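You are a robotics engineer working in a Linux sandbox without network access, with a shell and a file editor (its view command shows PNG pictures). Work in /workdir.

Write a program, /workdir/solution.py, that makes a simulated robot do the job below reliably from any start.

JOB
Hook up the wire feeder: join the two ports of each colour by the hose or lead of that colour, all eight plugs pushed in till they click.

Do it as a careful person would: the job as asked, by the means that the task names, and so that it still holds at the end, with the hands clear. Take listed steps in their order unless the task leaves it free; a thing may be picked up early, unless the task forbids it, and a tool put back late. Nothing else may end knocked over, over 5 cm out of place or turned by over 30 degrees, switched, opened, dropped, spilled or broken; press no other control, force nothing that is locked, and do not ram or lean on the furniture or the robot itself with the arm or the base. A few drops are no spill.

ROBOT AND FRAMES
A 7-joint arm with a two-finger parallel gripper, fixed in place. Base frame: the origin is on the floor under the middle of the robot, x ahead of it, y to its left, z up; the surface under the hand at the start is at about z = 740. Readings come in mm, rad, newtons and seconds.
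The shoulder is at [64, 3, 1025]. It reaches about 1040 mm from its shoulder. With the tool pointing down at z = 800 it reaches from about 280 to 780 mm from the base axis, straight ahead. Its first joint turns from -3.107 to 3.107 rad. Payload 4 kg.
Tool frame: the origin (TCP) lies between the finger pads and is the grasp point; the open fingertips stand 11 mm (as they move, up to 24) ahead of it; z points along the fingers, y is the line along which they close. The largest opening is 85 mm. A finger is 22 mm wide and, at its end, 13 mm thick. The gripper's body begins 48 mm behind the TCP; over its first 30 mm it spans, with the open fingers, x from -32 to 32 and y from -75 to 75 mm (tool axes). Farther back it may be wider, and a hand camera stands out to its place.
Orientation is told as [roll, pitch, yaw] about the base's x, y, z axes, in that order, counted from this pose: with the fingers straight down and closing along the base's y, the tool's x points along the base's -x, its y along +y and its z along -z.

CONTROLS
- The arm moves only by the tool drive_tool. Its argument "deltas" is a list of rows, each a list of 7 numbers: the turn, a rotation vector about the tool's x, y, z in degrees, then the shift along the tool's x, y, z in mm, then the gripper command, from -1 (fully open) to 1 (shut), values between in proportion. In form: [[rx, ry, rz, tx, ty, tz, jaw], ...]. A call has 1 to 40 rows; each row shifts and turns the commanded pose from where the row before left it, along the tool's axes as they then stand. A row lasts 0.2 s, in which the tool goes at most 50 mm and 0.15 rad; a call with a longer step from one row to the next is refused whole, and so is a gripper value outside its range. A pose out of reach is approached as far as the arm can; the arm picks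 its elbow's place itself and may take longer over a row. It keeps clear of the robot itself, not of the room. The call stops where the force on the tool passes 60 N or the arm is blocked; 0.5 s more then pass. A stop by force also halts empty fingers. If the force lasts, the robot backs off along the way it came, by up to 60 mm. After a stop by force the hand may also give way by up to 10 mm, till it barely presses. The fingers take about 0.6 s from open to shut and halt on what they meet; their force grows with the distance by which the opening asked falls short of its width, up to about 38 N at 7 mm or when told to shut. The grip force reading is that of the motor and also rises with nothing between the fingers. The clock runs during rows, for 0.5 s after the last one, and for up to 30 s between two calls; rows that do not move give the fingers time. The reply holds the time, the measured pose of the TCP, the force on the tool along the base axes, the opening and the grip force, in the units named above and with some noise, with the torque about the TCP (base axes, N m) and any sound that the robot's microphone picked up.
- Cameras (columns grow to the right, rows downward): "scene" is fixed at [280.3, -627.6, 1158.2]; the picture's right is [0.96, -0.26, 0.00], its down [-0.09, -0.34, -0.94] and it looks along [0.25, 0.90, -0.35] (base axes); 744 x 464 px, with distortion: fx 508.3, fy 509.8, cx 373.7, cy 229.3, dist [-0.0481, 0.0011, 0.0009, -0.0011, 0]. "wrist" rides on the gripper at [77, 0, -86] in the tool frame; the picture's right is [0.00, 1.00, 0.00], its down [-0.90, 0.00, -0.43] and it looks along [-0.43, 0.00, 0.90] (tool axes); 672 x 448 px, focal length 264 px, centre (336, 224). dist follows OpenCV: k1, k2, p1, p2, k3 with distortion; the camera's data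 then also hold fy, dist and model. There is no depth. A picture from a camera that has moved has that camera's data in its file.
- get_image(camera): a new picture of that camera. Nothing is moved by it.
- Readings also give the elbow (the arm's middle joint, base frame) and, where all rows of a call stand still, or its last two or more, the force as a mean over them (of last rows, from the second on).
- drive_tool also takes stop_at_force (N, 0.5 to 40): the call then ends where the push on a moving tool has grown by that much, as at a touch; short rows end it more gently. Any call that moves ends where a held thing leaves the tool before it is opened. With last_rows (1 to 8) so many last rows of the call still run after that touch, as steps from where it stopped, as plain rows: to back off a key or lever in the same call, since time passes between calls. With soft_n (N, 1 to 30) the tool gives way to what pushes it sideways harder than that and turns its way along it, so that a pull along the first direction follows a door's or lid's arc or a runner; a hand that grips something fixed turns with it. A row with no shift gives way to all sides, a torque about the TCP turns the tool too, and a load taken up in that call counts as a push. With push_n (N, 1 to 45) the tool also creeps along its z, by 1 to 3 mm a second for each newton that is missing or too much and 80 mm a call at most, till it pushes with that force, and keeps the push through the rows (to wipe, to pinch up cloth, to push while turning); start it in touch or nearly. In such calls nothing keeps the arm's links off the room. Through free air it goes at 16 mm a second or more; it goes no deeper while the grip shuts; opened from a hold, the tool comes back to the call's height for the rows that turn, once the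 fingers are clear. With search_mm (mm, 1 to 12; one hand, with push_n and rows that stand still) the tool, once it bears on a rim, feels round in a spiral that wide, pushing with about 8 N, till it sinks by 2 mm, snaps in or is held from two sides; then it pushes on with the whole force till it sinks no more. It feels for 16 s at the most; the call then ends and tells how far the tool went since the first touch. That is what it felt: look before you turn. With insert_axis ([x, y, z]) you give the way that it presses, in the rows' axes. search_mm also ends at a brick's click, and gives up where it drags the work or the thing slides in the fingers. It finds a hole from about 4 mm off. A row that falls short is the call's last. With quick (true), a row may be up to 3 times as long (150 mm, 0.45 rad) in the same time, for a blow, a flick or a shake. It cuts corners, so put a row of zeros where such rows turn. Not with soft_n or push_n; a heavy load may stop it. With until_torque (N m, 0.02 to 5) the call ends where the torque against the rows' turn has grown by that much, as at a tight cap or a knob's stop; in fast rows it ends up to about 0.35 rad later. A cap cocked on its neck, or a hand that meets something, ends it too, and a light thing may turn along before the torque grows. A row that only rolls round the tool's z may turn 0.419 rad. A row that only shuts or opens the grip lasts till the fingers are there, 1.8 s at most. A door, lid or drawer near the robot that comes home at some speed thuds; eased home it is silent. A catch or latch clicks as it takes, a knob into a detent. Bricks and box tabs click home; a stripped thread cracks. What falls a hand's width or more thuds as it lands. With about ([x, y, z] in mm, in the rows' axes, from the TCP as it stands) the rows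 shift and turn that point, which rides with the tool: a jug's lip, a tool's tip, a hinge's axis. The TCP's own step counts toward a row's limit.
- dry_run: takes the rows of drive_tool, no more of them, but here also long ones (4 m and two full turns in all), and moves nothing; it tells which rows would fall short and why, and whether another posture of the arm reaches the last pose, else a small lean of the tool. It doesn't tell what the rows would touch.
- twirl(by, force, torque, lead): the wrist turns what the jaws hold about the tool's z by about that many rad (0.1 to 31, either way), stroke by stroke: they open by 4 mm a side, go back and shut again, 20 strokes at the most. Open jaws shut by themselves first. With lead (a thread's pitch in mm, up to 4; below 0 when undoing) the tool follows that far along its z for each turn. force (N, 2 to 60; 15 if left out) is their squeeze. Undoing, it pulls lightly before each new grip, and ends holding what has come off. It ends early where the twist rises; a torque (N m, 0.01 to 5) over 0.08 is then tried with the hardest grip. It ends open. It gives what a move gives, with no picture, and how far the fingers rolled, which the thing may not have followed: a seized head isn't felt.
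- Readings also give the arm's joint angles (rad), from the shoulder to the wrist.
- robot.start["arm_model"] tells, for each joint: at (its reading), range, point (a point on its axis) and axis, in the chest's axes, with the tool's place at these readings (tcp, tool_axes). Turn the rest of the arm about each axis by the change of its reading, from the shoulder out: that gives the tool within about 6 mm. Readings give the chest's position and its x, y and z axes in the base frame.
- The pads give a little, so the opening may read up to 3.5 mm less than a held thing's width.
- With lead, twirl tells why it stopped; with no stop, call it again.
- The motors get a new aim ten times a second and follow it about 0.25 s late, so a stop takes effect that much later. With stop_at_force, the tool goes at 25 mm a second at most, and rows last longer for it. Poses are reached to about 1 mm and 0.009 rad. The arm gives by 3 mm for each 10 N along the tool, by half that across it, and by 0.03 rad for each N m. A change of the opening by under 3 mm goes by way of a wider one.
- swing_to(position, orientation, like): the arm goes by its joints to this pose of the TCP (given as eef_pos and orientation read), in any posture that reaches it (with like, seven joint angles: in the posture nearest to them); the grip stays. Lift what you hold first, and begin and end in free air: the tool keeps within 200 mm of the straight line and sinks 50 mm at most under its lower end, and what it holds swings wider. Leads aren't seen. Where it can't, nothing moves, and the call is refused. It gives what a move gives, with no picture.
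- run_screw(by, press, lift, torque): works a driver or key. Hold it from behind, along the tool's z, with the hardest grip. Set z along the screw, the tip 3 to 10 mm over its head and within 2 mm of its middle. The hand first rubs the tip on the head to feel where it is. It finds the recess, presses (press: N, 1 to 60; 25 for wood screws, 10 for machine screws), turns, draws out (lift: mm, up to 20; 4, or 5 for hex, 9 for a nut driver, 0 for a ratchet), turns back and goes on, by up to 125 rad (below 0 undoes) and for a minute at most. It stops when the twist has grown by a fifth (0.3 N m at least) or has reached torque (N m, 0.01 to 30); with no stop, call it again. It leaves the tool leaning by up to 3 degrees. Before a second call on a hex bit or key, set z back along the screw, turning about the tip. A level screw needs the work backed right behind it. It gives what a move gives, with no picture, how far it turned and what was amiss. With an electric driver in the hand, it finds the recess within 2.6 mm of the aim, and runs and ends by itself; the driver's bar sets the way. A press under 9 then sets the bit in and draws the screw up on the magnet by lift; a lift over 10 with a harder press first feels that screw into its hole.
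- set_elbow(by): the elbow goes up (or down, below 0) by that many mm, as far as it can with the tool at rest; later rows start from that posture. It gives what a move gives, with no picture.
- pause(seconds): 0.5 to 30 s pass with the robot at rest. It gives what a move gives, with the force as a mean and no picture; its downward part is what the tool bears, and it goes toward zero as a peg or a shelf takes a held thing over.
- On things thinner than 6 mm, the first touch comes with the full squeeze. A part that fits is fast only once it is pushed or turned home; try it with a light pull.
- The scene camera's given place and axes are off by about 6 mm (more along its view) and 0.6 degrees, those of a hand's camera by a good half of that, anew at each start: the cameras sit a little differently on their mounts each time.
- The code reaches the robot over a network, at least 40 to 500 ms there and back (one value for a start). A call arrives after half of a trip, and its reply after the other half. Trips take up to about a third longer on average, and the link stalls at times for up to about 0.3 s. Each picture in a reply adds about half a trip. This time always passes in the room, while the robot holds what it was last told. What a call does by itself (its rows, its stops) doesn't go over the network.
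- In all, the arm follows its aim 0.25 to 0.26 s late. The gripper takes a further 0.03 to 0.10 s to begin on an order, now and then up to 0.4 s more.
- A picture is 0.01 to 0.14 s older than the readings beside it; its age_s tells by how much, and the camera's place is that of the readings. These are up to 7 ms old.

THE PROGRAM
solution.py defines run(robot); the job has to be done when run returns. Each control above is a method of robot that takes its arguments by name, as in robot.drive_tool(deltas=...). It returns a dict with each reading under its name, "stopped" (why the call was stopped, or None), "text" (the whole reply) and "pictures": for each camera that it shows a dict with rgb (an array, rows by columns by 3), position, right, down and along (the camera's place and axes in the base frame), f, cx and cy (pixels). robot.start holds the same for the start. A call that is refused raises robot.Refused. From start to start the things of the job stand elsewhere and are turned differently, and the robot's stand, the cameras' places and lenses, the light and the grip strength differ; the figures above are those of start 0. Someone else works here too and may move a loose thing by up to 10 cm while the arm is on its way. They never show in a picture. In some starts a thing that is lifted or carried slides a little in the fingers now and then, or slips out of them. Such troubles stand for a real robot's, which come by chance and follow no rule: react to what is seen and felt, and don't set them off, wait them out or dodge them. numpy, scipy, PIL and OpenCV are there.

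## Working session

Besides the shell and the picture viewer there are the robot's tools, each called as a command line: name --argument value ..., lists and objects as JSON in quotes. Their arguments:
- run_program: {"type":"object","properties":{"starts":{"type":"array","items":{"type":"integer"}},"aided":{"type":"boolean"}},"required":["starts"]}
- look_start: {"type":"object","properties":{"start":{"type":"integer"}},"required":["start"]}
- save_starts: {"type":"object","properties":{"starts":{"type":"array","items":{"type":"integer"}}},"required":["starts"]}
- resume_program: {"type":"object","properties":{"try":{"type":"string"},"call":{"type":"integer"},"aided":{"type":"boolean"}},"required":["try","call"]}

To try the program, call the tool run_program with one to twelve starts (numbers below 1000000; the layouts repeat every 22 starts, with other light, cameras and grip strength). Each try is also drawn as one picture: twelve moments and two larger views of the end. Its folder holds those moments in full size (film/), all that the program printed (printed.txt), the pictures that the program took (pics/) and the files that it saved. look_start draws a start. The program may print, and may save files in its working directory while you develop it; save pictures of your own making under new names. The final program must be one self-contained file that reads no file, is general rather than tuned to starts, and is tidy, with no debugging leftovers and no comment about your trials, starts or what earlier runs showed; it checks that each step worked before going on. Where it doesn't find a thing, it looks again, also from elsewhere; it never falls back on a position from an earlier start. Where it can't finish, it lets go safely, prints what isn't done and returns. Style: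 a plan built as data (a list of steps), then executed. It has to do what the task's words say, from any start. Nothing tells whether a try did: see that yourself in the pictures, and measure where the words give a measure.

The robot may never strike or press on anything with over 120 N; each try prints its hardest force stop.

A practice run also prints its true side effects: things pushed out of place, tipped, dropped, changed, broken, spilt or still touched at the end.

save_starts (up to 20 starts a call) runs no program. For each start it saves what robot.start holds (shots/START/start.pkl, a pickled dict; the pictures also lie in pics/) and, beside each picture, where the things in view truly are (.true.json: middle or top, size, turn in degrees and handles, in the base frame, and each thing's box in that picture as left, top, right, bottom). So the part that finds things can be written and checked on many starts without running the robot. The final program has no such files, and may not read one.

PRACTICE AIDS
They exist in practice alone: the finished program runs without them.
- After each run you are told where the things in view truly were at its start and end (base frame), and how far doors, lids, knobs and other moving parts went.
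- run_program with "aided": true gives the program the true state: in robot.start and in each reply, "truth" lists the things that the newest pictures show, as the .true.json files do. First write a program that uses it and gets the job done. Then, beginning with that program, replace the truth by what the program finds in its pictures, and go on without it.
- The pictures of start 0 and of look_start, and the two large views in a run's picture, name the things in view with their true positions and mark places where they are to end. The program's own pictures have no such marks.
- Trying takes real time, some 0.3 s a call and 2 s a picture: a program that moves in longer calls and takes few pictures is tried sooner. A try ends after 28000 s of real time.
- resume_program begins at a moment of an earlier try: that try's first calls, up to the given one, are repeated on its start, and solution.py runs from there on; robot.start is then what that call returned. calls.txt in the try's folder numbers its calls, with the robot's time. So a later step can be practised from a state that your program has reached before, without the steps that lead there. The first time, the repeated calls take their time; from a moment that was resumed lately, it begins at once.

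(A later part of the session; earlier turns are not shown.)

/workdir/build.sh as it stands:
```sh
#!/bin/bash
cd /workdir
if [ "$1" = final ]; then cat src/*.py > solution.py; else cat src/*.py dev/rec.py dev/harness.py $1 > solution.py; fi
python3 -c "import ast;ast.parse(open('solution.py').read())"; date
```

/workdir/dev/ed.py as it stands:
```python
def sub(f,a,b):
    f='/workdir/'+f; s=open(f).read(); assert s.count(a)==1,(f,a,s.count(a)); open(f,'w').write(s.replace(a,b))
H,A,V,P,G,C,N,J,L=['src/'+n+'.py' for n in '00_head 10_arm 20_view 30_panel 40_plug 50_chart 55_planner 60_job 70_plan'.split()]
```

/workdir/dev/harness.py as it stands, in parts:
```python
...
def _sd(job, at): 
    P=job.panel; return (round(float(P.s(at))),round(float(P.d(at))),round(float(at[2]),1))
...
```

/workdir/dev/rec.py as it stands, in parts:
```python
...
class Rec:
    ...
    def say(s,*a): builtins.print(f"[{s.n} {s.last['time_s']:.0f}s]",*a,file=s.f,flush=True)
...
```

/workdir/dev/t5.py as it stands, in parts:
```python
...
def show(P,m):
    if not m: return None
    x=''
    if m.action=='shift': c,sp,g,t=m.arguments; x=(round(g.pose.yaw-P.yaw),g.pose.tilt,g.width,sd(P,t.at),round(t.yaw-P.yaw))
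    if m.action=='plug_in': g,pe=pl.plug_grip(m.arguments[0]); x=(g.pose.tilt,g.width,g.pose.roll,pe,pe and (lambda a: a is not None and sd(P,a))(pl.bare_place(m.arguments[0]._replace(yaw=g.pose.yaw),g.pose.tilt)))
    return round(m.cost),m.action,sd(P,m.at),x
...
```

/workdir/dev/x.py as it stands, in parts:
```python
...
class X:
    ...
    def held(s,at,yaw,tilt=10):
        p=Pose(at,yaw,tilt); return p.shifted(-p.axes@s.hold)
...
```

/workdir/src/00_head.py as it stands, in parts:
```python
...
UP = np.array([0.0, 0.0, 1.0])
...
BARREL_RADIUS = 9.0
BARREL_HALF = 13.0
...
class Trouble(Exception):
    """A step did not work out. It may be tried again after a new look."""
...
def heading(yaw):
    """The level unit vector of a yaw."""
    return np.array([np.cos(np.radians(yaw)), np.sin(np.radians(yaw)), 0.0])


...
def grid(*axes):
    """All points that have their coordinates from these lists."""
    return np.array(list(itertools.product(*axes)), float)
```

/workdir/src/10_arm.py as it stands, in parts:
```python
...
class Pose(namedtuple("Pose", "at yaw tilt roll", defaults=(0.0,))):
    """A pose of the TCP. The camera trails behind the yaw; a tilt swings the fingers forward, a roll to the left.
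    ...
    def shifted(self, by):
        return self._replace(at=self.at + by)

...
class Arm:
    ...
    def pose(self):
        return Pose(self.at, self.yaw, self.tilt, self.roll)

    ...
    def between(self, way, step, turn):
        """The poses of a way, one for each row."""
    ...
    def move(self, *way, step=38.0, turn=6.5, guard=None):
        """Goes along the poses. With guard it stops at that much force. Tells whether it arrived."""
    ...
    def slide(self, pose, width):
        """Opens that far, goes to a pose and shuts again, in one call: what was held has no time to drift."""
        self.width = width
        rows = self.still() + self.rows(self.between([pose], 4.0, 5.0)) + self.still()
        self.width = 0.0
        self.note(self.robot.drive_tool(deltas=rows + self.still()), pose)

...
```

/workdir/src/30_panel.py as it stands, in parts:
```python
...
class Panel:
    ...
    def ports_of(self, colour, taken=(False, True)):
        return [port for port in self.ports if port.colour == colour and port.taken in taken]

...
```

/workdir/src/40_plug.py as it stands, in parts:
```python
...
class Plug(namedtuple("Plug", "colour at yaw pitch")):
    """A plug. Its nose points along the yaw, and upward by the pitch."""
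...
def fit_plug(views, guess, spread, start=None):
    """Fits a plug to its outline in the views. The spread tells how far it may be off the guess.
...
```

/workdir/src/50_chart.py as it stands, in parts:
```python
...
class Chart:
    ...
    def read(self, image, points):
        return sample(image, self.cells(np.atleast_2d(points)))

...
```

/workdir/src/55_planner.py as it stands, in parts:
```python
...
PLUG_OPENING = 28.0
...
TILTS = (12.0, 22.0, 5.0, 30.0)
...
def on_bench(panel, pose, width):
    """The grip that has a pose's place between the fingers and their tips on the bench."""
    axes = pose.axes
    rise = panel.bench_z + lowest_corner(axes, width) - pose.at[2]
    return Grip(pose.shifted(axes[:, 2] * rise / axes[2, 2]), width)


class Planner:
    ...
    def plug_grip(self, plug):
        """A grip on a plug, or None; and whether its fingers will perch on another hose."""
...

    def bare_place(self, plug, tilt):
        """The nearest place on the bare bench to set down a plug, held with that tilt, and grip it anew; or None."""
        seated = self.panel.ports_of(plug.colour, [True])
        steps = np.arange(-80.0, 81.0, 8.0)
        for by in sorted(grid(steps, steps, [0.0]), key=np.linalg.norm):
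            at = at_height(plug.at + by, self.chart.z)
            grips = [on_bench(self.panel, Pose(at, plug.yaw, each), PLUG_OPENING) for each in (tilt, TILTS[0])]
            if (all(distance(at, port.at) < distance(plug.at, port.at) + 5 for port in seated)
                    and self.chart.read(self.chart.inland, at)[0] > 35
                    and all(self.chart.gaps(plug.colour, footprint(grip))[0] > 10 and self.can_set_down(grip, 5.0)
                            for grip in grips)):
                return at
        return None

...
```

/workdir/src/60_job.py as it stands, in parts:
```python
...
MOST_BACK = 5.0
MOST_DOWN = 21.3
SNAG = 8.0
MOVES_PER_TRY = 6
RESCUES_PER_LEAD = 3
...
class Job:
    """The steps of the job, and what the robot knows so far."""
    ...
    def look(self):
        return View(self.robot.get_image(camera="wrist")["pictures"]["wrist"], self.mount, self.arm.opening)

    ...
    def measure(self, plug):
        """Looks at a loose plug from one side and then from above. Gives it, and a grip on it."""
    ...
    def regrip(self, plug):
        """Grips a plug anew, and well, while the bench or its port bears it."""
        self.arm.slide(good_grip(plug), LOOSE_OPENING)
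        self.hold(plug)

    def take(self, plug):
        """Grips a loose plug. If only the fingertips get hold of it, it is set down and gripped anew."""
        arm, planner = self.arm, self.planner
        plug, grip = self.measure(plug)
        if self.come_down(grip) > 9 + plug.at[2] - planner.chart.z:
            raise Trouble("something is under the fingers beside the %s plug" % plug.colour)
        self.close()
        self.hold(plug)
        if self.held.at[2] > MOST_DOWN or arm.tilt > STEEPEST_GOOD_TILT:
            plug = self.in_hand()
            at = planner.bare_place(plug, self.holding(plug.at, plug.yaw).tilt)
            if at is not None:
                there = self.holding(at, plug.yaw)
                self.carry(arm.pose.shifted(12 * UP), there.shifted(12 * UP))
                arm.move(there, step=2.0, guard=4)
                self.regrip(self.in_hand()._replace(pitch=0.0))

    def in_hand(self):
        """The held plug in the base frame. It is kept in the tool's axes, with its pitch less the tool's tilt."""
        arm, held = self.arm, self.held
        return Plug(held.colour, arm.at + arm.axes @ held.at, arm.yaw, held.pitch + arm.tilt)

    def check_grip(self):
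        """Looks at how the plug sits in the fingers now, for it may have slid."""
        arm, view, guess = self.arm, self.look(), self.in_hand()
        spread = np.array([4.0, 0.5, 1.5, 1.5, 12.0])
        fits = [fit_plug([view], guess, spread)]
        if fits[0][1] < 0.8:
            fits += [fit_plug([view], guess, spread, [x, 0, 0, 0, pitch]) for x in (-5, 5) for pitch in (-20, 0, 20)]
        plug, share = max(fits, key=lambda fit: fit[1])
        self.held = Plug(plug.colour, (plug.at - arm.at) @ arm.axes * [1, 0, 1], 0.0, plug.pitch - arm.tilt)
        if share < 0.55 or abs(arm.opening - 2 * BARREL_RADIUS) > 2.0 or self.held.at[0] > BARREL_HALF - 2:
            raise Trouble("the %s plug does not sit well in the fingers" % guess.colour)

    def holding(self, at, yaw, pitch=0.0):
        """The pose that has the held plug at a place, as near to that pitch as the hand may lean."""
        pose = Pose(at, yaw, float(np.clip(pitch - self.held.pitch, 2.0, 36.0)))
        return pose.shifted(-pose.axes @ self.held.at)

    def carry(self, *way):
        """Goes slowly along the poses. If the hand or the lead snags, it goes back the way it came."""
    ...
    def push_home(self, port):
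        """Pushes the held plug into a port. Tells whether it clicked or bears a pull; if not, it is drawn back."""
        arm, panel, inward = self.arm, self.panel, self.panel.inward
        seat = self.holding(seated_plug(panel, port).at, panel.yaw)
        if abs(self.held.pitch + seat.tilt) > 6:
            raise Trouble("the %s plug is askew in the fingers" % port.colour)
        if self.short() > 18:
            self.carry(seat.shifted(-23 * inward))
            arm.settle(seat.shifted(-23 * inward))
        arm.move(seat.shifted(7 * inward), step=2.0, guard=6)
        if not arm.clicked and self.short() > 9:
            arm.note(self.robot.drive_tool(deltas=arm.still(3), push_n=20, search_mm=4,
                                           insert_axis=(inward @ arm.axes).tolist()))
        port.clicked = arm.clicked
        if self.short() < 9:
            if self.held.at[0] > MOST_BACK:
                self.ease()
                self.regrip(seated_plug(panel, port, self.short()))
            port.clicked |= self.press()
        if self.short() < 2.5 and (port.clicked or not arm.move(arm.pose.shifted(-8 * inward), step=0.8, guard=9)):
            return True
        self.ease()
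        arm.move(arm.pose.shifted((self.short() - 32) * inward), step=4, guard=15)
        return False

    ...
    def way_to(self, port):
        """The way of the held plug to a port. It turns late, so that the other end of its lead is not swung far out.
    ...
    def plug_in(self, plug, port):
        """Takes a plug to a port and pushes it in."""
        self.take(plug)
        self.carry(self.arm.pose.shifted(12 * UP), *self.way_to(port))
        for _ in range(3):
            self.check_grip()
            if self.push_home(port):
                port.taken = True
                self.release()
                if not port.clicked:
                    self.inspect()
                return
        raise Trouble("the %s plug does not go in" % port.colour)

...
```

View /workdir/v/m.png

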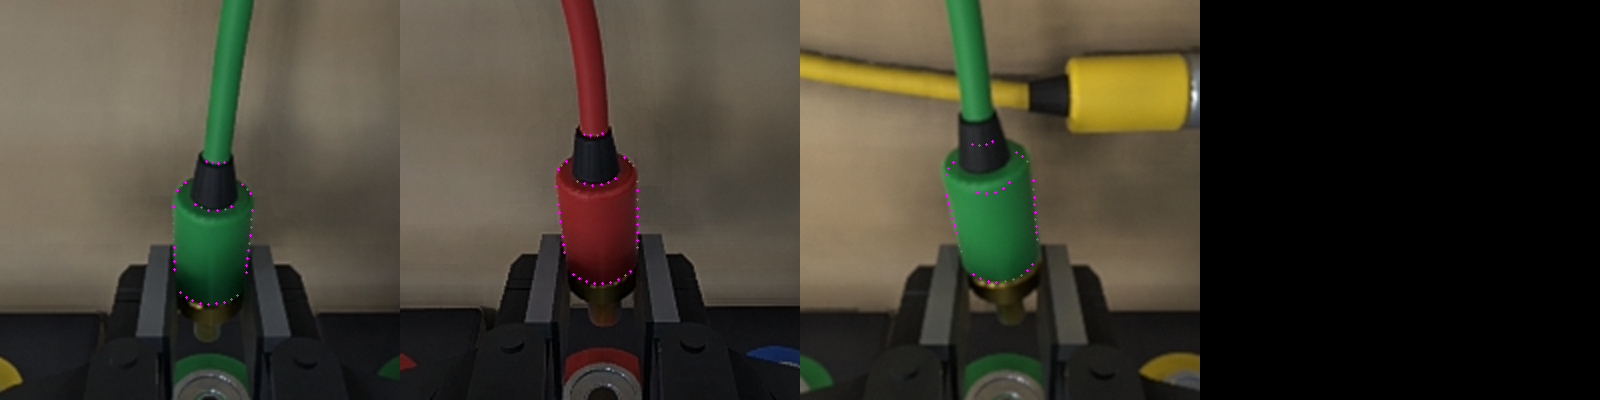

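```bash
cd /workdir && python3 - <<'E'
exec(open('dev/ed.py').read())
sub(J,'''    def take(self, plug):
        """Grips a loose plug. If only the fingertips get hold of it, it is set down and gripped anew."""
''','''    def grip_anew(self, planner):
        """Sets the held plug down on the bare bench and grips it well. Tells whether there was a place for that."""
        arm, plug = self.arm, self.in_hand()
        at = planner.bare_place(plug, self.holding(plug.at, plug.yaw))
        if at is None:
            return False
        there = self.holding(at, plug.yaw)
        self.carry(arm.pose.shifted(12 * UP), there.shifted(12 * UP))
        arm.move(there, step=2.0, guard=4)
        self.regrip(self.in_hand()._replace(pitch=0.0))
        return True

    def take(self, plug):
        """Grips a loose plug. If only the fingertips get hold of it, it is gripped anew."""
''')
sub(J,'''            plug = self.in_hand()
            at = planner.bare_place(plug, self.holding(plug.at, plug.yaw).tilt)
            if at is not None:
                there = self.holding(at, plug.yaw)
                self.carry(arm.pose.shifted(12 * UP), there.shifted(12 * UP))
                arm.move(there, step=2.0, guard=4)
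                self.regrip(self.in_hand()._replace(pitch=0.0))
''','''            self.grip_anew(planner)
''')
sub(J,'''        """Looks at how the plug sits in the fingers now, for it may have slid."""
        arm, view, guess = self.arm, self.look(), self.in_hand()
        spread = np.array([4.0, 0.5, 1.5, 1.5, 12.0])
        fits = [fit_plug([view], guess, spread)]
        if fits[0][1] < 0.8:
            fits += [fit_plug([view], guess, spread, [x, 0, 0, 0, pitch]) for x in (-5, 5) for pitch in (-20, 0, 20)]
        plug, share = max(fits, key=lambda fit: fit[1])
        self.held = Plug(plug.colour, (plug.at - arm.at) @ arm.axes * [1, 0, 1], 0.0, plug.pitch - arm.tilt)
        if share < 0.55 or abs(arm.opening - 2 * BARREL_RADIUS) > 2.0 or self.held.at[0] > BARREL_HALF - 2:
            raise Trouble("the %s plug does not sit well in the fingers" % guess.colour)
''','''        """Looks at how the plug sits in the fingers now, for it may have slid. Tells whether it can go in like that."""
        arm, view, guess, fits = self.arm, self.look(), self.in_hand(), []
        for pitch, slide in grid((0, -20, 20), (0, -6, 6, -12, 12, -18, -24)):
            fits.append(fit_plug([view], guess, np.array([4.0, 0.5, 1.5, 1.5, 12.0]), [slide, 0, 0, 0, pitch]))
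            if fits[-1][1] > 0.8:
                break
        plug, share = max(fits, key=lambda fit: fit[1])
        if share < 0.55 or not arm.holds:
            raise Trouble("the %s plug is not seen between the fingers" % plug.colour)
        self.held = Plug(plug.colour, (plug.at - arm.at) @ arm.axes * [1, 0, 1], 0.0, plug.pitch - arm.tilt)
        askew = abs(self.held.pitch + self.holding(plug.at, plug.yaw).tilt)
        return abs(arm.opening - 2 * BARREL_RADIUS) < 2.0 and self.held.at[0] < BARREL_HALF - 2 and askew < 6
''')
sub(J,'''        if abs(self.held.pitch + seat.tilt) > 6:
            raise Trouble("the %s plug is askew in the fingers" % port.colour)
''','')
sub(J,'''        """Takes a plug to a port and pushes it in."""
        self.take(plug)
        self.carry(self.arm.pose.shifted(12 * UP), *self.way_to(port))
        for _ in range(3):
            self.check_grip()
            if self.push_home(port):
''','''        """Takes a plug to a port and pushes it in. If it has slid too far on the way, it is gripped anew."""
        planner = self.planner
        self.take(plug)
        self.carry(self.arm.pose.shifted(12 * UP), *self.way_to(port))
        for _ in range(4):
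            if not self.check_grip():
                if not self.grip_anew(planner):
                    raise Trouble("the %s plug does not sit well in the fingers" % port.colour)
                self.carry(self.arm.pose.shifted(12 * UP), *self.way_to(port))
            elif self.push_home(port):
''')
sub(N,'''    def bare_place(self, plug, tilt):
        """The nearest place on the bare bench to set down a plug, held with that tilt, and grip it anew; or None."""
''','''    def bare_place(self, plug, pose):
        """The nearest place on the bare bench to set down a plug, held in that pose, and grip it anew; or None."""
''')
sub(N,'''            grips = [on_bench(self.panel, Pose(at, plug.yaw, each), PLUG_OPENING) for each in (tilt, TILTS[0])]
''','''            grips = [on_bench(self.panel, each, PLUG_OPENING)
                     for each in (pose.shifted(at - plug.at), Pose(at, plug.yaw, TILTS[0]))]
''')
E
cat > dev/slid.py <<'E'


# development: grip plugs too far forward, unknown to the program
def RESUME(job):
    import random
    rec=job.robot; rnd=random.Random(int(rec.start['pictures']['wrist']['rgb'].astype(int).sum()))
    seen=set(); measure,take=Job.measure,Job.take; state={'by':0}
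    def measure2(self,plug):
        plug,grip=measure(self,plug); key=(plug.colour,len(self.panel.ports_of(plug.colour,[True]))); state['by']=0
        if key not in seen and grip.pose.tilt<13 and grip.width<=28 and not self.planner.plug_grip(plug)[1] and (key[1]==0 or rnd.random()<0.4):
            seen.add(key); state['by']=rnd.uniform(14,21); rec.say('>> SLID',key,round(state['by']))
            grip=grip._replace(pose=grip.pose.shifted(state['by']*heading(plug.yaw)))
            plug=plug._replace(at=plug.at+state['by']*heading(plug.yaw))
        return plug,grip
    Job.measure=measure2
    anew=Job.grip_anew
    def grip_anew(self,planner):
        r=anew(self,planner); rec.say('>> ANEW',r,_sd(self,self.in_hand().at)); return r
    Job.grip_anew=grip_anew
E
sed -i 's/pl.bare_place(m.arguments\[0\]._replace(yaw=g.pose.yaw),g.pose.tilt)/pl.bare_place(m.arguments[0]._replace(yaw=g.pose.yaw),g.pose)/' dev/t5.py
./build.sh dev/slid.py; awk 'length>120' src/*.py
```

```text
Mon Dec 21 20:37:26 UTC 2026
```

run_program --starts '[371,352,353,355,358,360,362,364,365,368,369,370]'

```text
start 371: the program ran to its end; ended at 1035 s after 507 calls; force stops 0; side effects: none; picture: runs/038_start371/film.png
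truly, at the start (base frame, mm): red water hose middle [334.0, 397.0, 744.0]; red hose plug middle [219.0, 513.0, 749.0], turned 46.0 degrees; red hose plug middle [455.0, 289.0, 749.0], turned -134.0 degrees; blue water hose middle [395.0, 101.0, 744.0]; blue hose plug middle [289.0, 264.0, 749.0], turned 42.0 degrees; blue hose plug middle [512.0, -55.0, 749.0], turned -150.0 degrees; green gas hose middle [451.0, 126.0, 744.0]; green hose plug middle [357.0, 257.0, 749.0], turned 35.0 degrees; green hose plug middle [561.0, 6.0, 749.0], turned -138.0 degrees; yellow control lead middle [633.0, 75.0, 744.0]; yellow plug middle [504.0, 219.0, 749.0], turned 46.0 degrees; yellow plug middle [783.0, -46.0, 749.0], turned -134.0 degrees
truly, at the end (base frame, mm): red water hose middle [369.0, 333.0, 770.0]; red hose plug middle [405.0, 426.0, 780.0], turned -45.0 degrees; red hose plug middle [460.0, 370.0, 780.0], turned -44.0 degrees; blue water hose middle [363.0, 332.0, 780.0]; blue hose plug middle [362.0, 468.0, 780.0], turned -45.0 degrees; blue hose plug middle [500.0, 330.0, 780.0], turned -46.0 degrees; green gas hose middle [543.0, 160.0, 768.0]; green hose plug middle [583.0, 248.0, 780.0], turned -46.0 degrees; green hose plug middle [635.0, 196.0, 780.0], turned -45.0 degrees; yellow control lead middle [549.0, 147.0, 770.0]; yellow plug middle [542.0, 288.0, 780.0], turned -44.0 degrees; yellow plug middle [691.0, 140.0, 780.0], turned -45.0 degrees
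[507] All eight plugs are in.

start 352: the program ran to its end; ended at 904 s after 396 calls; force stops 0; side effects: none; picture: runs/038_start352/film.png
truly, at the start (base frame, mm): red water hose middle [627.0, 301.0, 744.0]; red hose plug middle [643.0, 462.0, 749.0], turned -1.0 degrees; red hose plug middle [585.0, 144.0, 749.0], turned 160.0 degrees; blue water hose middle [542.0, 497.0, 744.0]; blue hose plug middle [587.0, 685.0, 749.0], turned -8.0 degrees; blue hose plug middle [533.0, 305.0, 749.0], turned 177.0 degrees; green gas hose middle [515.0, 43.0, 744.0]; green hose plug middle [483.0, 203.0, 749.0], turned 13.0 degrees; green hose plug middle [556.0, -114.0, 749.0], turned -167.0 degrees; yellow control lead middle [442.0, 26.0, 744.0]; yellow plug middle [413.0, 216.0, 749.0], turned 13.0 degrees; yellow plug middle [503.0, -158.0, 749.0], turned -167.0 degrees
truly, at the end (base frame, mm): red water hose middle [547.0, 320.0, 769.0]; red hose plug middle [637.0, 365.0, 780.0], turned -90.0 degrees; red hose plug middle [637.0, 287.0, 780.0], turned -89.0 degrees; blue water hose middle [539.0, 326.0, 767.0]; blue hose plug middle [637.0, 425.0, 780.0], turned -90.0 degrees; blue hose plug middle [637.0, 230.0, 780.0], turned -91.0 degrees; green gas hose middle [546.0, 80.0, 770.0]; green hose plug middle [637.0, 113.0, 780.0], turned -91.0 degrees; green hose plug middle [637.0, 40.0, 780.0], turned -89.0 degrees; yellow control lead middle [541.0, 70.0, 787.0]; yellow plug middle [637.0, -40.0, 780.0], turned 86.0 degrees; yellow plug middle [637.0, 171.0, 780.0], turned 90.0 degrees
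[396] All eight plugs are in.

start 353: the program ran to its end; ended at 1095 s after 587 calls; force stops 0; side effects: hu blue lead a on the floor; hu blue lead b on the floor; picture: runs/038_start353/film.png
truly, at the start (base frame, mm): red water hose middle [508.0, 311.0, 744.0]; red hose plug middle [546.0, 469.0, 749.0], turned -12.0 degrees; red hose plug middle [481.0, 151.0, 749.0], turned 168.0 degrees; blue water hose middle [389.0, 362.0, 744.0]; blue hose plug middle [398.0, 555.0, 749.0], turned 2.0 degrees; blue hose plug middle [413.0, 171.0, 749.0], turned -178.0 degrees; green gas hose middle [593.0, -37.0, 746.0]; green hose plug middle [552.0, 121.0, 749.0], turned 19.0 degrees; green hose plug middle [640.0, -193.0, 749.0], turned -167.0 degrees; yellow control lead middle [590.0, -95.0, 744.0]; yellow plug middle [625.0, 94.0, 749.0], turned -5.0 degrees; yellow plug middle [592.0, -287.0, 749.0], turned 176.0 degrees
truly, at the end (base frame, mm): red water hose middle [547.0, 326.0, 772.0]; red hose plug middle [638.0, 365.0, 780.0], turned -90.0 degrees; red hose plug middle [638.0, 287.0, 780.0], turned -90.0 degrees; green gas hose middle [549.0, 70.0, 769.0]; green hose plug middle [637.0, 113.0, 780.0], turned -90.0 degrees; green hose plug middle [637.0, 40.0, 780.0], turned -90.0 degrees; yellow control lead middle [541.0, 67.0, 770.0]; yellow plug middle [637.0, 170.0, 780.0], turned -89.0 degrees; yellow plug middle [637.0, -39.0, 780.0], turned -92.0 degrees
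[587] Not done: a blue port has no plug; a blue port has no plug.

start 355: the program ran to its end; ended at 1233 s after 648 calls; force stops 0; side effects: none; picture: runs/038_start355/film.png
truly, at the start (base frame, mm): red water hose middle [599.0, 323.0, 744.0]; red hose plug middle [590.0, 485.0, 749.0], turned 5.0 degrees; red hose plug middle [618.0, 161.0, 749.0], turned -175.0 degrees; blue water hose middle [479.0, 398.0, 744.0]; blue hose plug middle [538.0, 582.0, 749.0], turned -13.0 degrees; blue hose plug middle [451.0, 207.0, 749.0], turned 167.0 degrees; green gas hose middle [601.0, -30.0, 744.0]; green hose plug middle [571.0, 130.0, 749.0], turned 12.0 degrees; green hose plug middle [639.0, -188.0, 749.0], turned -168.0 degrees; yellow control lead middle [486.0, -82.0, 744.0]; yellow plug middle [509.0, 110.0, 749.0], turned -2.0 degrees; yellow plug middle [495.0, -275.0, 749.0], turned 178.0 degrees
truly, at the end (base frame, mm): red water hose middle [547.0, 326.0, 771.0]; red hose plug middle [638.0, 365.0, 780.0], turned -90.0 degrees; red hose plug middle [638.0, 287.0, 780.0], turned -90.0 degrees; blue water hose middle [542.0, 329.0, 788.0]; blue hose plug middle [638.0, 425.0, 780.0], turned -90.0 degrees; blue hose plug middle [637.0, 229.0, 780.0], turned 90.0 degrees; green gas hose middle [547.0, 83.0, 766.0]; green hose plug middle [637.0, 113.0, 780.0], turned -90.0 degrees; green hose plug middle [637.0, 40.0, 779.0], turned -90.0 degrees; yellow control lead middle [542.0, 66.0, 770.0]; yellow plug middle [638.0, 171.0, 780.0], turned -90.0 degrees; yellow plug middle [637.0, -40.0, 780.0], turned -91.0 degrees
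[648] All eight plugs are in.

start 358: the program ran to its end; ended at 1180 s after 599 calls; force stops 0; side effects: hu blue lead a on the floor; picture: runs/038_start358/film.png
truly, at the start (base frame, mm): red water hose middle [362.0, 264.0, 744.0]; red hose plug middle [299.0, 414.0, 749.0], turned 24.0 degrees; red hose plug middle [433.0, 118.0, 749.0], turned -156.0 degrees; blue water hose middle [212.0, 324.0, 744.0]; blue hose plug middle [89.0, 473.0, 749.0], turned 45.0 degrees; blue hose plug middle [359.0, 198.0, 749.0], turned -136.0 degrees; green gas hose middle [709.0, 124.0, 744.0]; green hose plug middle [578.0, 221.0, 749.0], turned 55.0 degrees; green hose plug middle [844.0, 35.0, 749.0], turned -125.0 degrees; yellow control lead middle [614.0, 172.0, 746.0]; yellow plug middle [451.0, 278.0, 749.0], turned 62.0 degrees; yellow plug middle [792.0, 99.0, 749.0], turned -118.0 degrees
truly, at the end (base frame, mm): red water hose middle [369.0, 334.0, 771.0]; red hose plug middle [405.0, 426.0, 780.0], turned -45.0 degrees; red hose plug middle [460.0, 371.0, 780.0], turned -45.0 degrees; green gas hose middle [544.0, 158.0, 770.0]; green hose plug middle [583.0, 248.0, 780.0], turned -45.0 degrees; green hose plug middle [635.0, 196.0, 780.0], turned -45.0 degrees; yellow control lead middle [551.0, 150.0, 772.0]; yellow plug middle [542.0, 289.0, 780.0], turned 135.0 degrees; yellow plug middle [691.0, 140.0, 780.0], turned 135.0 degrees
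[599] Not done: a blue port has no plug; a blue port has no plug.

start 360: the program ran to its end; ended at 1091 s after 476 calls; force stops 0; side effects: none; picture: runs/038_start360/film.png
truly, at the start (base frame, mm): red water hose middle [614.0, 376.0, 744.0]; red hose plug middle [664.0, 531.0, 749.0], turned -16.0 degrees; red hose plug middle [573.0, 219.0, 749.0], turned 164.0 degrees; blue water hose middle [401.0, 331.0, 744.0]; blue hose plug middle [426.0, 523.0, 749.0], turned -2.0 degrees; blue hose plug middle [410.0, 138.0, 749.0], turned 178.0 degrees; green gas hose middle [486.0, 4.0, 744.0]; green hose plug middle [491.0, 166.0, 749.0], turned 0.0 degrees; green hose plug middle [491.0, -159.0, 749.0], turned 180.0 degrees; yellow control lead middle [620.0, -15.0, 744.0]; yellow plug middle [623.0, 178.0, 749.0], turned 4.0 degrees; yellow plug middle [649.0, -206.0, 749.0], turned -176.0 degrees
truly, at the end (base frame, mm): red water hose middle [547.0, 324.0, 770.0]; red hose plug middle [638.0, 365.0, 780.0], turned -90.0 degrees; red hose plug middle [637.0, 286.0, 780.0], turned -89.0 degrees; blue water hose middle [543.0, 331.0, 790.0]; blue hose plug middle [638.0, 425.0, 780.0], turned -91.0 degrees; blue hose plug middle [637.0, 229.0, 780.0], turned 92.0 degrees; green gas hose middle [547.0, 78.0, 768.0]; green hose plug middle [637.0, 113.0, 780.0], turned -90.0 degrees; green hose plug middle [638.0, 40.0, 780.0], turned -90.0 degrees; yellow control lead middle [543.0, 64.0, 772.0]; yellow plug middle [637.0, 171.0, 780.0], turned -90.0 degrees; yellow plug middle [637.0, -40.0, 780.0], turned -90.0 degrees
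[476] All eight plugs are in.

start 362: the program ran to its end; ended at 1215 s after 525 calls; force stops 0; side effects: none; picture: runs/038_start362/film.png
truly, at the start (base frame, mm): red water hose middle [349.0, 394.0, 744.0]; red hose plug middle [245.0, 519.0, 749.0], turned 41.0 degrees; red hose plug middle [460.0, 276.0, 749.0], turned -139.0 degrees; blue water hose middle [284.0, 297.0, 744.0]; blue hose plug middle [165.0, 449.0, 749.0], turned 43.0 degrees; blue hose plug middle [426.0, 167.0, 749.0], turned -137.0 degrees; green gas hose middle [652.0, 115.0, 744.0]; green hose plug middle [539.0, 232.0, 749.0], turned 45.0 degrees; green hose plug middle [770.0, 3.0, 749.0], turned -135.0 degrees; yellow control lead middle [518.0, 46.0, 744.0]; yellow plug middle [367.0, 167.0, 749.0], turned 56.0 degrees; yellow plug middle [686.0, -49.0, 749.0], turned -124.0 degrees
truly, at the end (base frame, mm): red water hose middle [370.0, 333.0, 771.0]; red hose plug middle [405.0, 426.0, 780.0], turned -45.0 degrees; red hose plug middle [460.0, 370.0, 780.0], turned -44.0 degrees; blue water hose middle [364.0, 332.0, 789.0]; blue hose plug middle [362.0, 468.0, 780.0], turned 133.0 degrees; blue hose plug middle [501.0, 330.0, 780.0], turned 137.0 degrees; green gas hose middle [543.0, 160.0, 767.0]; green hose plug middle [583.0, 248.0, 780.0], turned -46.0 degrees; green hose plug middle [635.0, 196.0, 780.0], turned -45.0 degrees; yellow control lead middle [549.0, 147.0, 770.0]; yellow plug middle [542.0, 288.0, 780.0], turned -44.0 degrees; yellow plug middle [691.0, 140.0, 780.0], turned -45.0 degrees
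[525] All eight plugs are in.

start 364: the program ran to its end; ended at 1001 s after 433 calls; force stops 0; side effects: none; picture: runs/038_start364/film.png
truly, at the start (base frame, mm): red water hose middle [584.0, 327.0, 744.0]; red hose plug middle [564.0, 488.0, 749.0], turned 9.0 degrees; red hose plug middle [614.0, 167.0, 749.0], turned -171.0 degrees; blue water hose middle [637.0, 523.0, 744.0]; blue hose plug middle [684.0, 711.0, 749.0], turned -9.0 degrees; blue hose plug middle [622.0, 331.0, 749.0], turned 171.0 degrees; green gas hose middle [453.0, 92.0, 744.0]; green hose plug middle [488.0, 251.0, 749.0], turned -11.0 degrees; green hose plug middle [426.0, -68.0, 749.0], turned 169.0 degrees; yellow control lead middle [538.0, -92.0, 744.0]; yellow plug middle [539.0, 101.0, 749.0], turned 5.0 degrees; yellow plug middle [570.0, -283.0, 749.0], turned -175.0 degrees
truly, at the end (base frame, mm): red water hose middle [547.0, 322.0, 773.0]; red hose plug middle [637.0, 365.0, 780.0], turned -90.0 degrees; red hose plug middle [638.0, 287.0, 780.0], turned -89.0 degrees; blue water hose middle [541.0, 328.0, 773.0]; blue hose plug middle [638.0, 425.0, 780.0], turned 90.0 degrees; blue hose plug middle [638.0, 229.0, 780.0], turned 90.0 degrees; green gas hose middle [546.0, 79.0, 773.0]; green hose plug middle [637.0, 113.0, 780.0], turned -91.0 degrees; green hose plug middle [638.0, 40.0, 780.0], turned -90.0 degrees; yellow control lead middle [543.0, 65.0, 768.0]; yellow plug middle [637.0, 170.0, 780.0], turned -89.0 degrees; yellow plug middle [637.0, -40.0, 780.0], turned -91.0 degrees
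[433] All eight plugs are in.

start 365: the program ran to its end; ended at 981 s after 466 calls; force stops 0; side effects: none; picture: runs/038_start365/film.png
truly, at the start (base frame, mm): red water hose middle [581.0, 456.0, 744.0]; red hose plug middle [568.0, 618.0, 749.0], turned 6.0 degrees; red hose plug middle [603.0, 295.0, 749.0], turned -174.0 degrees; blue water hose middle [488.0, 470.0, 744.0]; blue hose plug middle [503.0, 663.0, 749.0], turned 0.0 degrees; blue hose plug middle [506.0, 278.0, 749.0], turned -180.0 degrees; green gas hose middle [563.0, 3.0, 744.0]; green hose plug middle [570.0, 166.0, 749.0], turned -1.0 degrees; green hose plug middle [565.0, -159.0, 749.0], turned 179.0 degrees; yellow control lead middle [493.0, -67.0, 744.0]; yellow plug middle [452.0, 121.0, 749.0], turned 17.0 degrees; yellow plug middle [564.0, -247.0, 749.0], turned -163.0 degrees
truly, at the end (base frame, mm): red water hose middle [547.0, 325.0, 772.0]; red hose plug middle [637.0, 365.0, 780.0], turned -90.0 degrees; red hose plug middle [637.0, 287.0, 779.0], turned -90.0 degrees; blue water hose middle [541.0, 326.0, 763.0]; blue hose plug middle [637.0, 424.0, 780.0], turned -89.0 degrees; blue hose plug middle [637.0, 229.0, 780.0], turned -90.0 degrees; green gas hose middle [546.0, 80.0, 770.0]; green hose plug middle [637.0, 113.0, 780.0], turned -90.0 degrees; green hose plug middle [637.0, 40.0, 780.0], turned -90.0 degrees; yellow control lead middle [545.0, 63.0, 788.0]; yellow plug middle [637.0, 170.0, 780.0], turned 89.0 degrees; yellow plug middle [637.0, -40.0, 780.0], turned -91.0 degrees
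[466] All eight plugs are in.

start 368: the program ran to its end; ended at 1367 s after 822 calls; force stops 0; side effects: hu blue lead a on the floor; hu yellow lead b on the floor; picture: runs/038_start368/film.png
truly, at the start (base frame, mm): red water hose middle [347.0, 406.0, 744.0]; red hose plug middle [227.0, 516.0, 749.0], turned 49.0 degrees; red hose plug middle [473.0, 303.0, 749.0], turned -131.0 degrees; blue water hose middle [251.0, 271.0, 744.0]; blue hose plug middle [100.0, 391.0, 749.0], turned 57.0 degrees; blue hose plug middle [421.0, 179.0, 749.0], turned -124.0 degrees; green gas hose middle [643.0, 120.0, 744.0]; green hose plug middle [522.0, 230.0, 749.0], turned 49.0 degrees; green hose plug middle [768.0, 18.0, 749.0], turned -131.0 degrees; yellow control lead middle [446.0, 40.0, 744.0]; yellow plug middle [334.0, 197.0, 749.0], turned 40.0 degrees; yellow plug middle [583.0, -97.0, 749.0], turned -140.0 degrees
truly, at the end (base frame, mm): red water hose middle [369.0, 334.0, 772.0]; red hose plug middle [405.0, 426.0, 780.0], turned -45.0 degrees; red hose plug middle [460.0, 371.0, 780.0], turned -45.0 degrees; green gas hose middle [542.0, 160.0, 770.0]; green hose plug middle [583.0, 248.0, 779.0], turned -45.0 degrees; green hose plug middle [635.0, 196.0, 780.0], turned -45.0 degrees
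[822] Not done: a yellow port has no plug; a yellow port has no plug; a blue port has no plug; a blue port has no plug.

start 369: the program ran to its end; ended at 726 s after 334 calls; force stops 0; side effects: none; picture: runs/038_start369/film.png
truly, at the start (base frame, mm): red water hose middle [341.0, 478.0, 744.0]; red hose plug middle [237.0, 602.0, 749.0], turned 42.0 degrees; red hose plug middle [453.0, 359.0, 749.0], turned -138.0 degrees; blue water hose middle [286.0, 417.0, 744.0]; blue hose plug middle [180.0, 578.0, 749.0], turned 38.0 degrees; blue hose plug middle [418.0, 275.0, 749.0], turned -142.0 degrees; green gas hose middle [511.0, 127.0, 744.0]; green hose plug middle [378.0, 219.0, 749.0], turned 57.0 degrees; green hose plug middle [650.0, 42.0, 749.0], turned -123.0 degrees; yellow control lead middle [673.0, 65.0, 744.0]; yellow plug middle [517.0, 178.0, 749.0], turned 59.0 degrees; yellow plug middle [846.0, -21.0, 749.0], turned -121.0 degrees
truly, at the end (base frame, mm): red water hose middle [369.0, 334.0, 773.0]; red hose plug middle [405.0, 426.0, 780.0], turned -45.0 degrees; red hose plug middle [460.0, 371.0, 780.0], turned -45.0 degrees; blue water hose middle [364.0, 330.0, 767.0]; blue hose plug middle [362.0, 468.0, 780.0], turned -45.0 degrees; blue hose plug middle [501.0, 330.0, 780.0], turned -45.0 degrees; green gas hose middle [543.0, 159.0, 771.0]; green hose plug middle [583.0, 248.0, 780.0], turned -46.0 degrees; green hose plug middle [635.0, 196.0, 780.0], turned -45.0 degrees; yellow control lead middle [550.0, 147.0, 767.0]; yellow plug middle [542.0, 289.0, 780.0], turned -45.0 degrees; yellow plug middle [691.0, 140.0, 780.0], turned -45.0 degrees
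[334] All eight plugs are in.

start 370: the program ran to its end; ended at 1005 s after 414 calls; force stops 0; side effects: none; picture: runs/038_start370/film.png
truly, at the start (base frame, mm): red water hose middle [627.0, 449.0, 744.0]; red hose plug middle [666.0, 607.0, 749.0], turned -12.0 degrees; red hose plug middle [597.0, 290.0, 749.0], turned 168.0 degrees; blue water hose middle [511.0, 471.0, 744.0]; blue hose plug middle [521.0, 664.0, 749.0], turned 2.0 degrees; blue hose plug middle [533.0, 279.0, 749.0], turned -178.0 degrees; green gas hose middle [575.0, -6.0, 744.0]; green hose plug middle [571.0, 157.0, 749.0], turned 3.0 degrees; green hose plug middle [588.0, -168.0, 749.0], turned -177.0 degrees; yellow control lead middle [444.0, -7.0, 744.0]; yellow plug middle [502.0, 177.0, 749.0], turned -13.0 degrees; yellow plug middle [418.0, -198.0, 749.0], turned 167.0 degrees
truly, at the end (base frame, mm): red water hose middle [547.0, 325.0, 771.0]; red hose plug middle [638.0, 365.0, 780.0], turned -90.0 degrees; red hose plug middle [638.0, 287.0, 780.0], turned -90.0 degrees; blue water hose middle [542.0, 329.0, 789.0]; blue hose plug middle [638.0, 425.0, 780.0], turned -90.0 degrees; blue hose plug middle [637.0, 229.0, 780.0], turned 90.0 degrees; green gas hose middle [547.0, 79.0, 767.0]; green hose plug middle [637.0, 113.0, 780.0], turned -90.0 degrees; green hose plug middle [638.0, 40.0, 780.0], turned -90.0 degrees; yellow control lead middle [542.0, 66.0, 770.0]; yellow plug middle [638.0, 171.0, 780.0], turned -89.0 degrees; yellow plug middle [637.0, -40.0, 780.0], turned -91.0 degrees
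[414] All eight plugs are in.
```

```bash
cd /workdir; grep -h -c SLID runs/038_start*/log.txt | paste -sd+ | bc; grep -h ANEW runs/038_start*/log.txt | awk '{print $5}' | sort | uniq -c; for d in runs/038_start*; do echo == $d; grep -e '>>' -e thud $d/log.txt | grep -v -e 'no place to take' -e 'All eight' | sed -e 's/ p\[.*heard/ heard/' | awk '/SLID/{s=$0; next} /ANEW True/{s="";next} {if(s)print s; s=""; print}' | cut -c1-120 | head -12; done
```

```text
     72 True
== runs/038_start352
[232 524s] >> SLID ('yellow', 0) 14
[243 561s] >> connect: the fingers do not hold the yellow plug by its barrel
[254 579s] >> RESCUE yellow shift 480 (-46, 299, 749.5)
[353 822s] >> connect: the yellow plug does not go in
== runs/038_start353
[183 442s] >> connect: the yellow plug does not go in
[273 627s] >> SLID ('blue', 0) 17
[284 663s] >> connect: the fingers do not hold the blue plug by its barrel
   286 668.3 drive 16 stop_at_force=8.0 heard: thud, thud, thud | 
[587 1095s] >> Not done: a blue port has no plug; a blue port has no plug.
== runs/038_start355
[137 259s] >> connect: something is under the fingers beside the red plug
[153 284s] >> connect: something is under the fingers beside the red plug
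[167 305s] >> SLID ('red', 1) 16
[172 311s] >> connect: something is under the fingers beside the red plug
[191 339s] >> connect: something is under the fingers beside the red plug
[379 724s] >> connect: the yellow plug does not go in
[471 886s] >> SLID ('blue', 0) 17
[482 916s] >> connect: the fingers do not hold the blue plug by its barrel
[493 932s] >> RESCUE blue shift 492 (54, 298, 749.0)
[526 989s] >> connect: the fingers do not hold the blue plug by its barrel
[538 1005s] >> RESCUE blue shift 501 (-54, 298, 749.0)
== runs/038_start358
[262 602s] >> SLID ('blue', 0) 14
[274 636s] >> connect: the fingers do not hold the blue plug by its barrel
[285 653s] >> RESCUE blue shift 485 (29, 298, 749.0)
   298 687.8 drive 16 stop_at_force=8.0 heard: thud, thud | 
[599 1180s] >> Not done: a blue port has no plug; a blue port has no plug.
== runs/038_start360
[263 615s] >> connect: the fingers do not hold the yellow plug by its barrel
[308 698s] >> SLID ('blue', 0) 16
[319 736s] >> connect: the fingers do not hold the blue plug by its barrel
[330 753s] >> RESCUE blue shift 488 (25, 296, 749.5)
== runs/038_start362
[204 483s] >> SLID ('blue', 0) 20
[215 519s] >> connect: the fingers do not hold the blue plug by its barrel
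[226 539s] >> RESCUE blue shift 558 (44, 298, 749.1)
== runs/038_start364
[255 582s] >> connect: the hand or the lead has snagged
== runs/038_start365
[42 106s] >> connect: the fingers do not hold the red plug by its barrel
[58 129s] >> SLID ('red', 0) 20
[63 137s] >> connect: something is under the fingers beside the red plug
[195 414s] >> SLID ('yellow', 0) 19
[207 450s] >> connect: the fingers do not hold the yellow plug by its barrel
[218 467s] >> RESCUE yellow shift 490 (-44, 297, 749.0)
[323 677s] >> connect: something is under the fingers beside the blue plug
[408 852s] >> SLID ('blue', 1) 21
[419 893s] >> connect: the fingers do not hold the blue plug by its barrel
== runs/038_start368
[156 330s] >> SLID ('blue', 0) 15
[169 363s] >> connect: the fingers do not hold the blue plug by its barrel
   170 364.1 drive 1  heard: thud, thud | 
[264 501s] >> SLID ('yellow', 0) 15
[274 534s] >> connect: the fingers do not hold the yellow plug by its barrel
[285 550s] >> RESCUE yellow shift 483 (-52, 299, 748.9)
[320 616s] >> connect: the fingers do not hold the yellow plug by its barrel
[331 632s] >> RESCUE yellow shift 481 (-14, 298, 748.9)
   345 667.8 drive 16 stop_at_force=8.0 heard: thud, thud | 
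[822 1366s] >> Not done: a yellow port has no plug; a yellow port has no plug; a blue port has no plug; a blue port has 
== runs/038_start369
== runs/038_start370
[193 474s] >> SLID ('blue', 0) 20
[206 511s] >> connect: the fingers do not hold the blue plug by its barrel
[217 530s] >> RESCUE blue shift 487 (45, 296, 749.0)
== runs/038_start371
[113 225s] >> SLID ('blue', 0) 16
[127 268s] >> connect: the fingers do not hold the blue plug by its barrel
[138 282s] >> RESCUE blue shift 496 (45, 298, 748.6)
[331 667s] >> connect: the yellow plug does not lie as it was charted
[375 773s] >> connect: the yellow plug does not go in
[463 960s] >> connect: the yellow plug is not seen between the fingersbash: bc: command not found
```

```bash
cd /workdir && for r in 352 353 355 371; do echo == $r; grep -B75 'does not go in' runs/038_start$r/log.txt | grep -e '^\[' | grep -v -e '] fit' | cut -c1-130 | tail -16; done; echo; grep -B22 -A3 'do not hold the blue' runs/038_start353/log.txt | cut -c1-200
```

```text
== 352
[336 768s] regrip (-28, 75, 749.1)
[337 771s] hold -> (array([-1. ,  0. , 18.2]), np.float64(-11.9))
[337 771s] >> ANEW True (-27, 75, 749.1)
[339 777s] check_grip -> (array([16.5, -0. , 16.2]), np.float64(-11.4))
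[341 783s] regrip (-27, 73, 749.3)
[342 786s] hold -> (array([-0.6,  0. , 18.1]), np.float64(-12.0))
[342 786s] >> ANEW True (-27, 73, 749.3)
[344 792s] check_grip -> (array([16.5, -0. , 16.4]), np.float64(-11.0))
[346 798s] regrip (-28, 72, 749.5)
[347 801s] hold -> (array([-1.2,  0. , 18.1]), np.float64(-12.0))
[347 801s] >> ANEW True (-28, 72, 749.5)
[349 807s] check_grip -> (array([18.7, -0. , 16. ]), np.float64(-11.8))
[351 813s] regrip (-28, 75, 749.3)
[352 816s] hold -> (array([-0.4,  0. , 18.6]), np.float64(-12.2))
[352 816s] >> ANEW True (-27, 75, 749.3)
[353 822s] >> connect: the yellow plug does not go in
== 353
[166 388s] regrip (-240, 72, 750.0)
[167 392s] hold -> (array([-1.1,  0. , 18.1]), np.float64(-12.0))
[167 392s] >> ANEW True (-240, 72, 750.0)
[169 397s] check_grip -> (array([16. ,  0. , 16.1]), np.float64(-11.8))
[171 403s] regrip (-239, 72, 749.7)
[172 407s] hold -> (array([-0.9,  0. , 18.2]), np.float64(-12.0))
[172 407s] >> ANEW True (-240, 72, 749.7)
[174 413s] check_grip -> (array([14.3,  0. , 16.7]), np.float64(-11.4))
[176 418s] regrip (-239, 70, 749.8)
[177 421s] hold -> (array([-1.2,  0. , 18.3]), np.float64(-12.2))
[177 421s] >> ANEW True (-239, 70, 749.8)
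[179 427s] check_grip -> (array([12.4,  0. , 17. ]), np.float64(-11.8))
[181 433s] regrip (-240, 68, 749.3)
[182 436s] hold -> (array([-0.9,  0. , 18.2]), np.float64(-12.2))
[182 436s] >> ANEW True (-239, 68, 749.3)
[183 442s] >> connect: the yellow plug does not go in
== 355
[362 671s] regrip (-27, 65, 749.4)
[363 674s] hold -> (array([-0.5,  0. , 18. ]), np.float64(-11.8))
[363 674s] >> ANEW True (-27, 65, 749.4)
[365 680s] check_grip -> (array([18.1, -0. , 16.3]), np.float64(-11.3))
[367 685s] regrip (-29, 76, 749.0)
[368 689s] hold -> (array([-0.6,  0. , 17.7]), np.float64(-11.8))
[368 689s] >> ANEW True (-28, 76, 749.0)
[370 694s] check_grip -> (array([20. , -0. , 15.2]), np.float64(-11.1))
[372 700s] regrip (-27, 76, 747.9)
[373 703s] hold -> (array([ 0.2,  0. , 18.5]), np.float64(-11.9))
[373 703s] >> ANEW True (-27, 76, 747.9)
[375 709s] check_grip -> (array([22.1, -0. , 14.4]), np.float64(-11.3))
[377 715s] regrip (-28, 78, 748.9)
[378 718s] hold -> (array([-0.9,  0. , 18.4]), np.float64(-12.0))
[378 718s] >> ANEW True (-28, 78, 748.9)
[379 724s] >> connect: the yellow plug does not go in
== 371
[358 722s] regrip (-238, 74, 748.4)
[359 725s] hold -> (array([-0.9,  0. , 18.1]), np.float64(-11.7))
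[359 725s] >> ANEW True (-239, 74, 748.4)
[361 730s] check_grip -> (array([17.7, -0. , 16. ]), np.float64(-11.3))
[363 736s] regrip (-239, 74, 748.8)
[364 739s] hold -> (array([ 0.1,  0. , 17.8]), np.float64(-12.2))
[364 739s] >> ANEW True (-238, 74, 748.8)
[366 744s] check_grip -> (array([14.9, -0. , 16.4]), np.float64(-11.8))
[368 750s] regrip (-240, 72, 747.3)
[369 753s] hold -> (array([-0.7,  0. , 19.1]), np.float64(-11.9))
[369 753s] >> ANEW True (-241, 72, 747.3)
[371 759s] check_grip -> (array([12.3,  0. , 17.3]), np.float64(-11.6))
[373 764s] regrip (-237, 68, 748.2)
[374 767s] hold -> (array([-0.6,  0. , 18.7]), np.float64(-11.9))
[374 767s] >> ANEW True (-239, 68, 748.2)
[375 773s] >> connect: the yellow plug does not go in

[273 627s] fit 2 (-23, 242, 749.5) -0.6 0.99 err None
[273 627s] measure -> ((-23, 242, 749.6), 0, 'tilt', 12.0, 'w', 28.0, 'roll', 0.0, 'perch', False)
[273 627s] >> SLID ('blue', 0) 17
   274 628.8 drive 3  p[410.3, 162.5, 798.0] o[0.1, -12.1, -89.8] F[-0.3, -0.1, 0.7] w28.0 q6=-0.763 q7=-2.585 
   275 630.6 drive 6 stop_at_force=4 p[409.7, 162.4, 775.3] o[0.1, -12.1, -89.8] F[0.1, 0.1, -0.8] w28.0 q6=-0.705 q7=-2.616 
   276 633.1 drive 12 stop_at_force=2.5 p[410.5, 162.6, 765.5] o[-0.3, -11.9, -89.7] F[-0.2, -0.1, -0.7] w28.0 q6=-0.684 q7=-2.618 stopped in row 9: the force on the tool changed by as much as was ask
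[276 633s] come_down -> -0.8
   277 634.2 drive 1  p[410.3, 162.5, 766.1] o[-0.3, -11.9, -89.7] F[0.7, 0.4, 2.0] w18.0 q6=-0.686 q7=-2.616 
[277 634s] hold -> (array([ 0.1,  0. , 16.8]), np.float64(-11.9))
   278 642.9 drive 40 stop_at_force=8.0 p[499.0, 203.1, 855.5] o[0.3, -12.0, -75.4] F[-0.2, 0.6, -0.7] w17.6 q6=-1.021 q7=-2.243 
   279 651.6 drive 40 stop_at_force=8.0 p[585.7, 229.4, 847.4] o[0.1, -12.1, -0.2] F[-1.7, 0.2, 0.1] w17.6 q6=-0.881 q7=-1.047 
   280 654.6 drive 12 stop_at_force=8.0 p[594.9, 229.6, 797.1] o[0.1, -12.1, 0.3] F[-0.6, -0.2, 0.7] w17.6 q6=-0.792 q7=-1.086 
   281 picture 73 wrist
[281 655s] fit 1 (31, 54, 780.2) 1.7 0.4 err None
[281 655s] fit 1 (31, 69, 780.5) -7.9 0.65 err None
[281 655s] fit 1 (31, 50, 781.7) 6.4 0.23 err None
[281 655s] fit 1 (31, 71, 780.5) 3.6 1.0 err None
[281 655s] check_grip -> (array([16.3,  0. , 13.5]), np.float64(-8.5))
   282 658.2 drive 11 stop_at_force=8.0 p[596.2, 229.2, 776.8] o[0.3, -8.5, 0.1] F[-0.7, -0.4, -0.1] w17.6 q6=-0.838 q7=-1.025 
   283 660.2 drive 7 stop_at_force=4 p[595.8, 230.3, 765.5] o[-0.2, -8.2, 0.2] F[-0.4, 0.4, -0.1] w17.6 q6=-0.831 q7=-1.035 
[283 660s] regrip (31, 71, 749.9)
   284 663.3 drive 8  p[577.0, 230.5, 766.6] o[-0.1, -12.1, 0.4] F[-0.2, 0.3, -0.1] w0.0 q6=-0.703 q7=-1.173 
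[284 663s] >> connect: the fingers do not hold the blue plug by its barrel
   285 664.4 drive 1  p[577.0, 230.5, 766.5] o[-0.1, -12.1, 0.4] F[0.1, -0.1, -0.6] w28.0 q6=-0.703 q7=-1.173 
   286 668.3 drive 16 stop_at_force=8.0 p[576.7, 230.0, 840.8] o[-0.1, -12.1, 0.4] F[-1.0, -0.8, 0.3] w28.0 q6=-0.853 q7=-1.065 heard: thud, thud, thud | 
   287 669.7 drive 4  p[551.4, 229.4, 875.3] o[-0.1, -12.1, 0.4] F[0.6, 0.4, 0.3] w28.0 q6=-0.892 q7=-1.065 
```

```bash
cd /workdir && python3 - <<'E'
exec(open('dev/ed.py').read())
sub(J,'''    def grip_anew(self, planner):
        """Sets the held plug down on the bare bench and grips it well. Tells whether there was a place for that."""
''','''    def grip_anew(self, planner, recoil=0.0):
        """Sets the held plug down on the bare bench and grips it well. Tells whether there was a place for that.

        The recoil is how far its hose is likely to draw it back while the fingers are open.
        """
''')
sub(J,'''        self.regrip(self.in_hand()._replace(pitch=0.0))
''','''        self.regrip(Plug(plug.colour, self.in_hand().at - recoil * heading(arm.yaw), arm.yaw, 0.0))
''')
sub(J,'''                if not self.grip_anew(planner):
''','''                if not self.grip_anew(planner, RECOIL):
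''')
sub(J,'''MOST_DOWN = 21.3
''','''MOST_DOWN = 21.3
RECOIL = 8.0
''')
sub(A,'self.between([pose], 4.0, 5.0)','self.between([pose], 15.0, 6.5)')
E
sed -i 's/def grip_anew(self,planner):/def grip_anew(self,*a):/; s/r=anew(self,planner)/r=anew(self,*a)/' dev/slid.py
./build.sh dev/slid.py; awk 'length>120' src/*.py
```

```text
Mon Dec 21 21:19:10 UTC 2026
```

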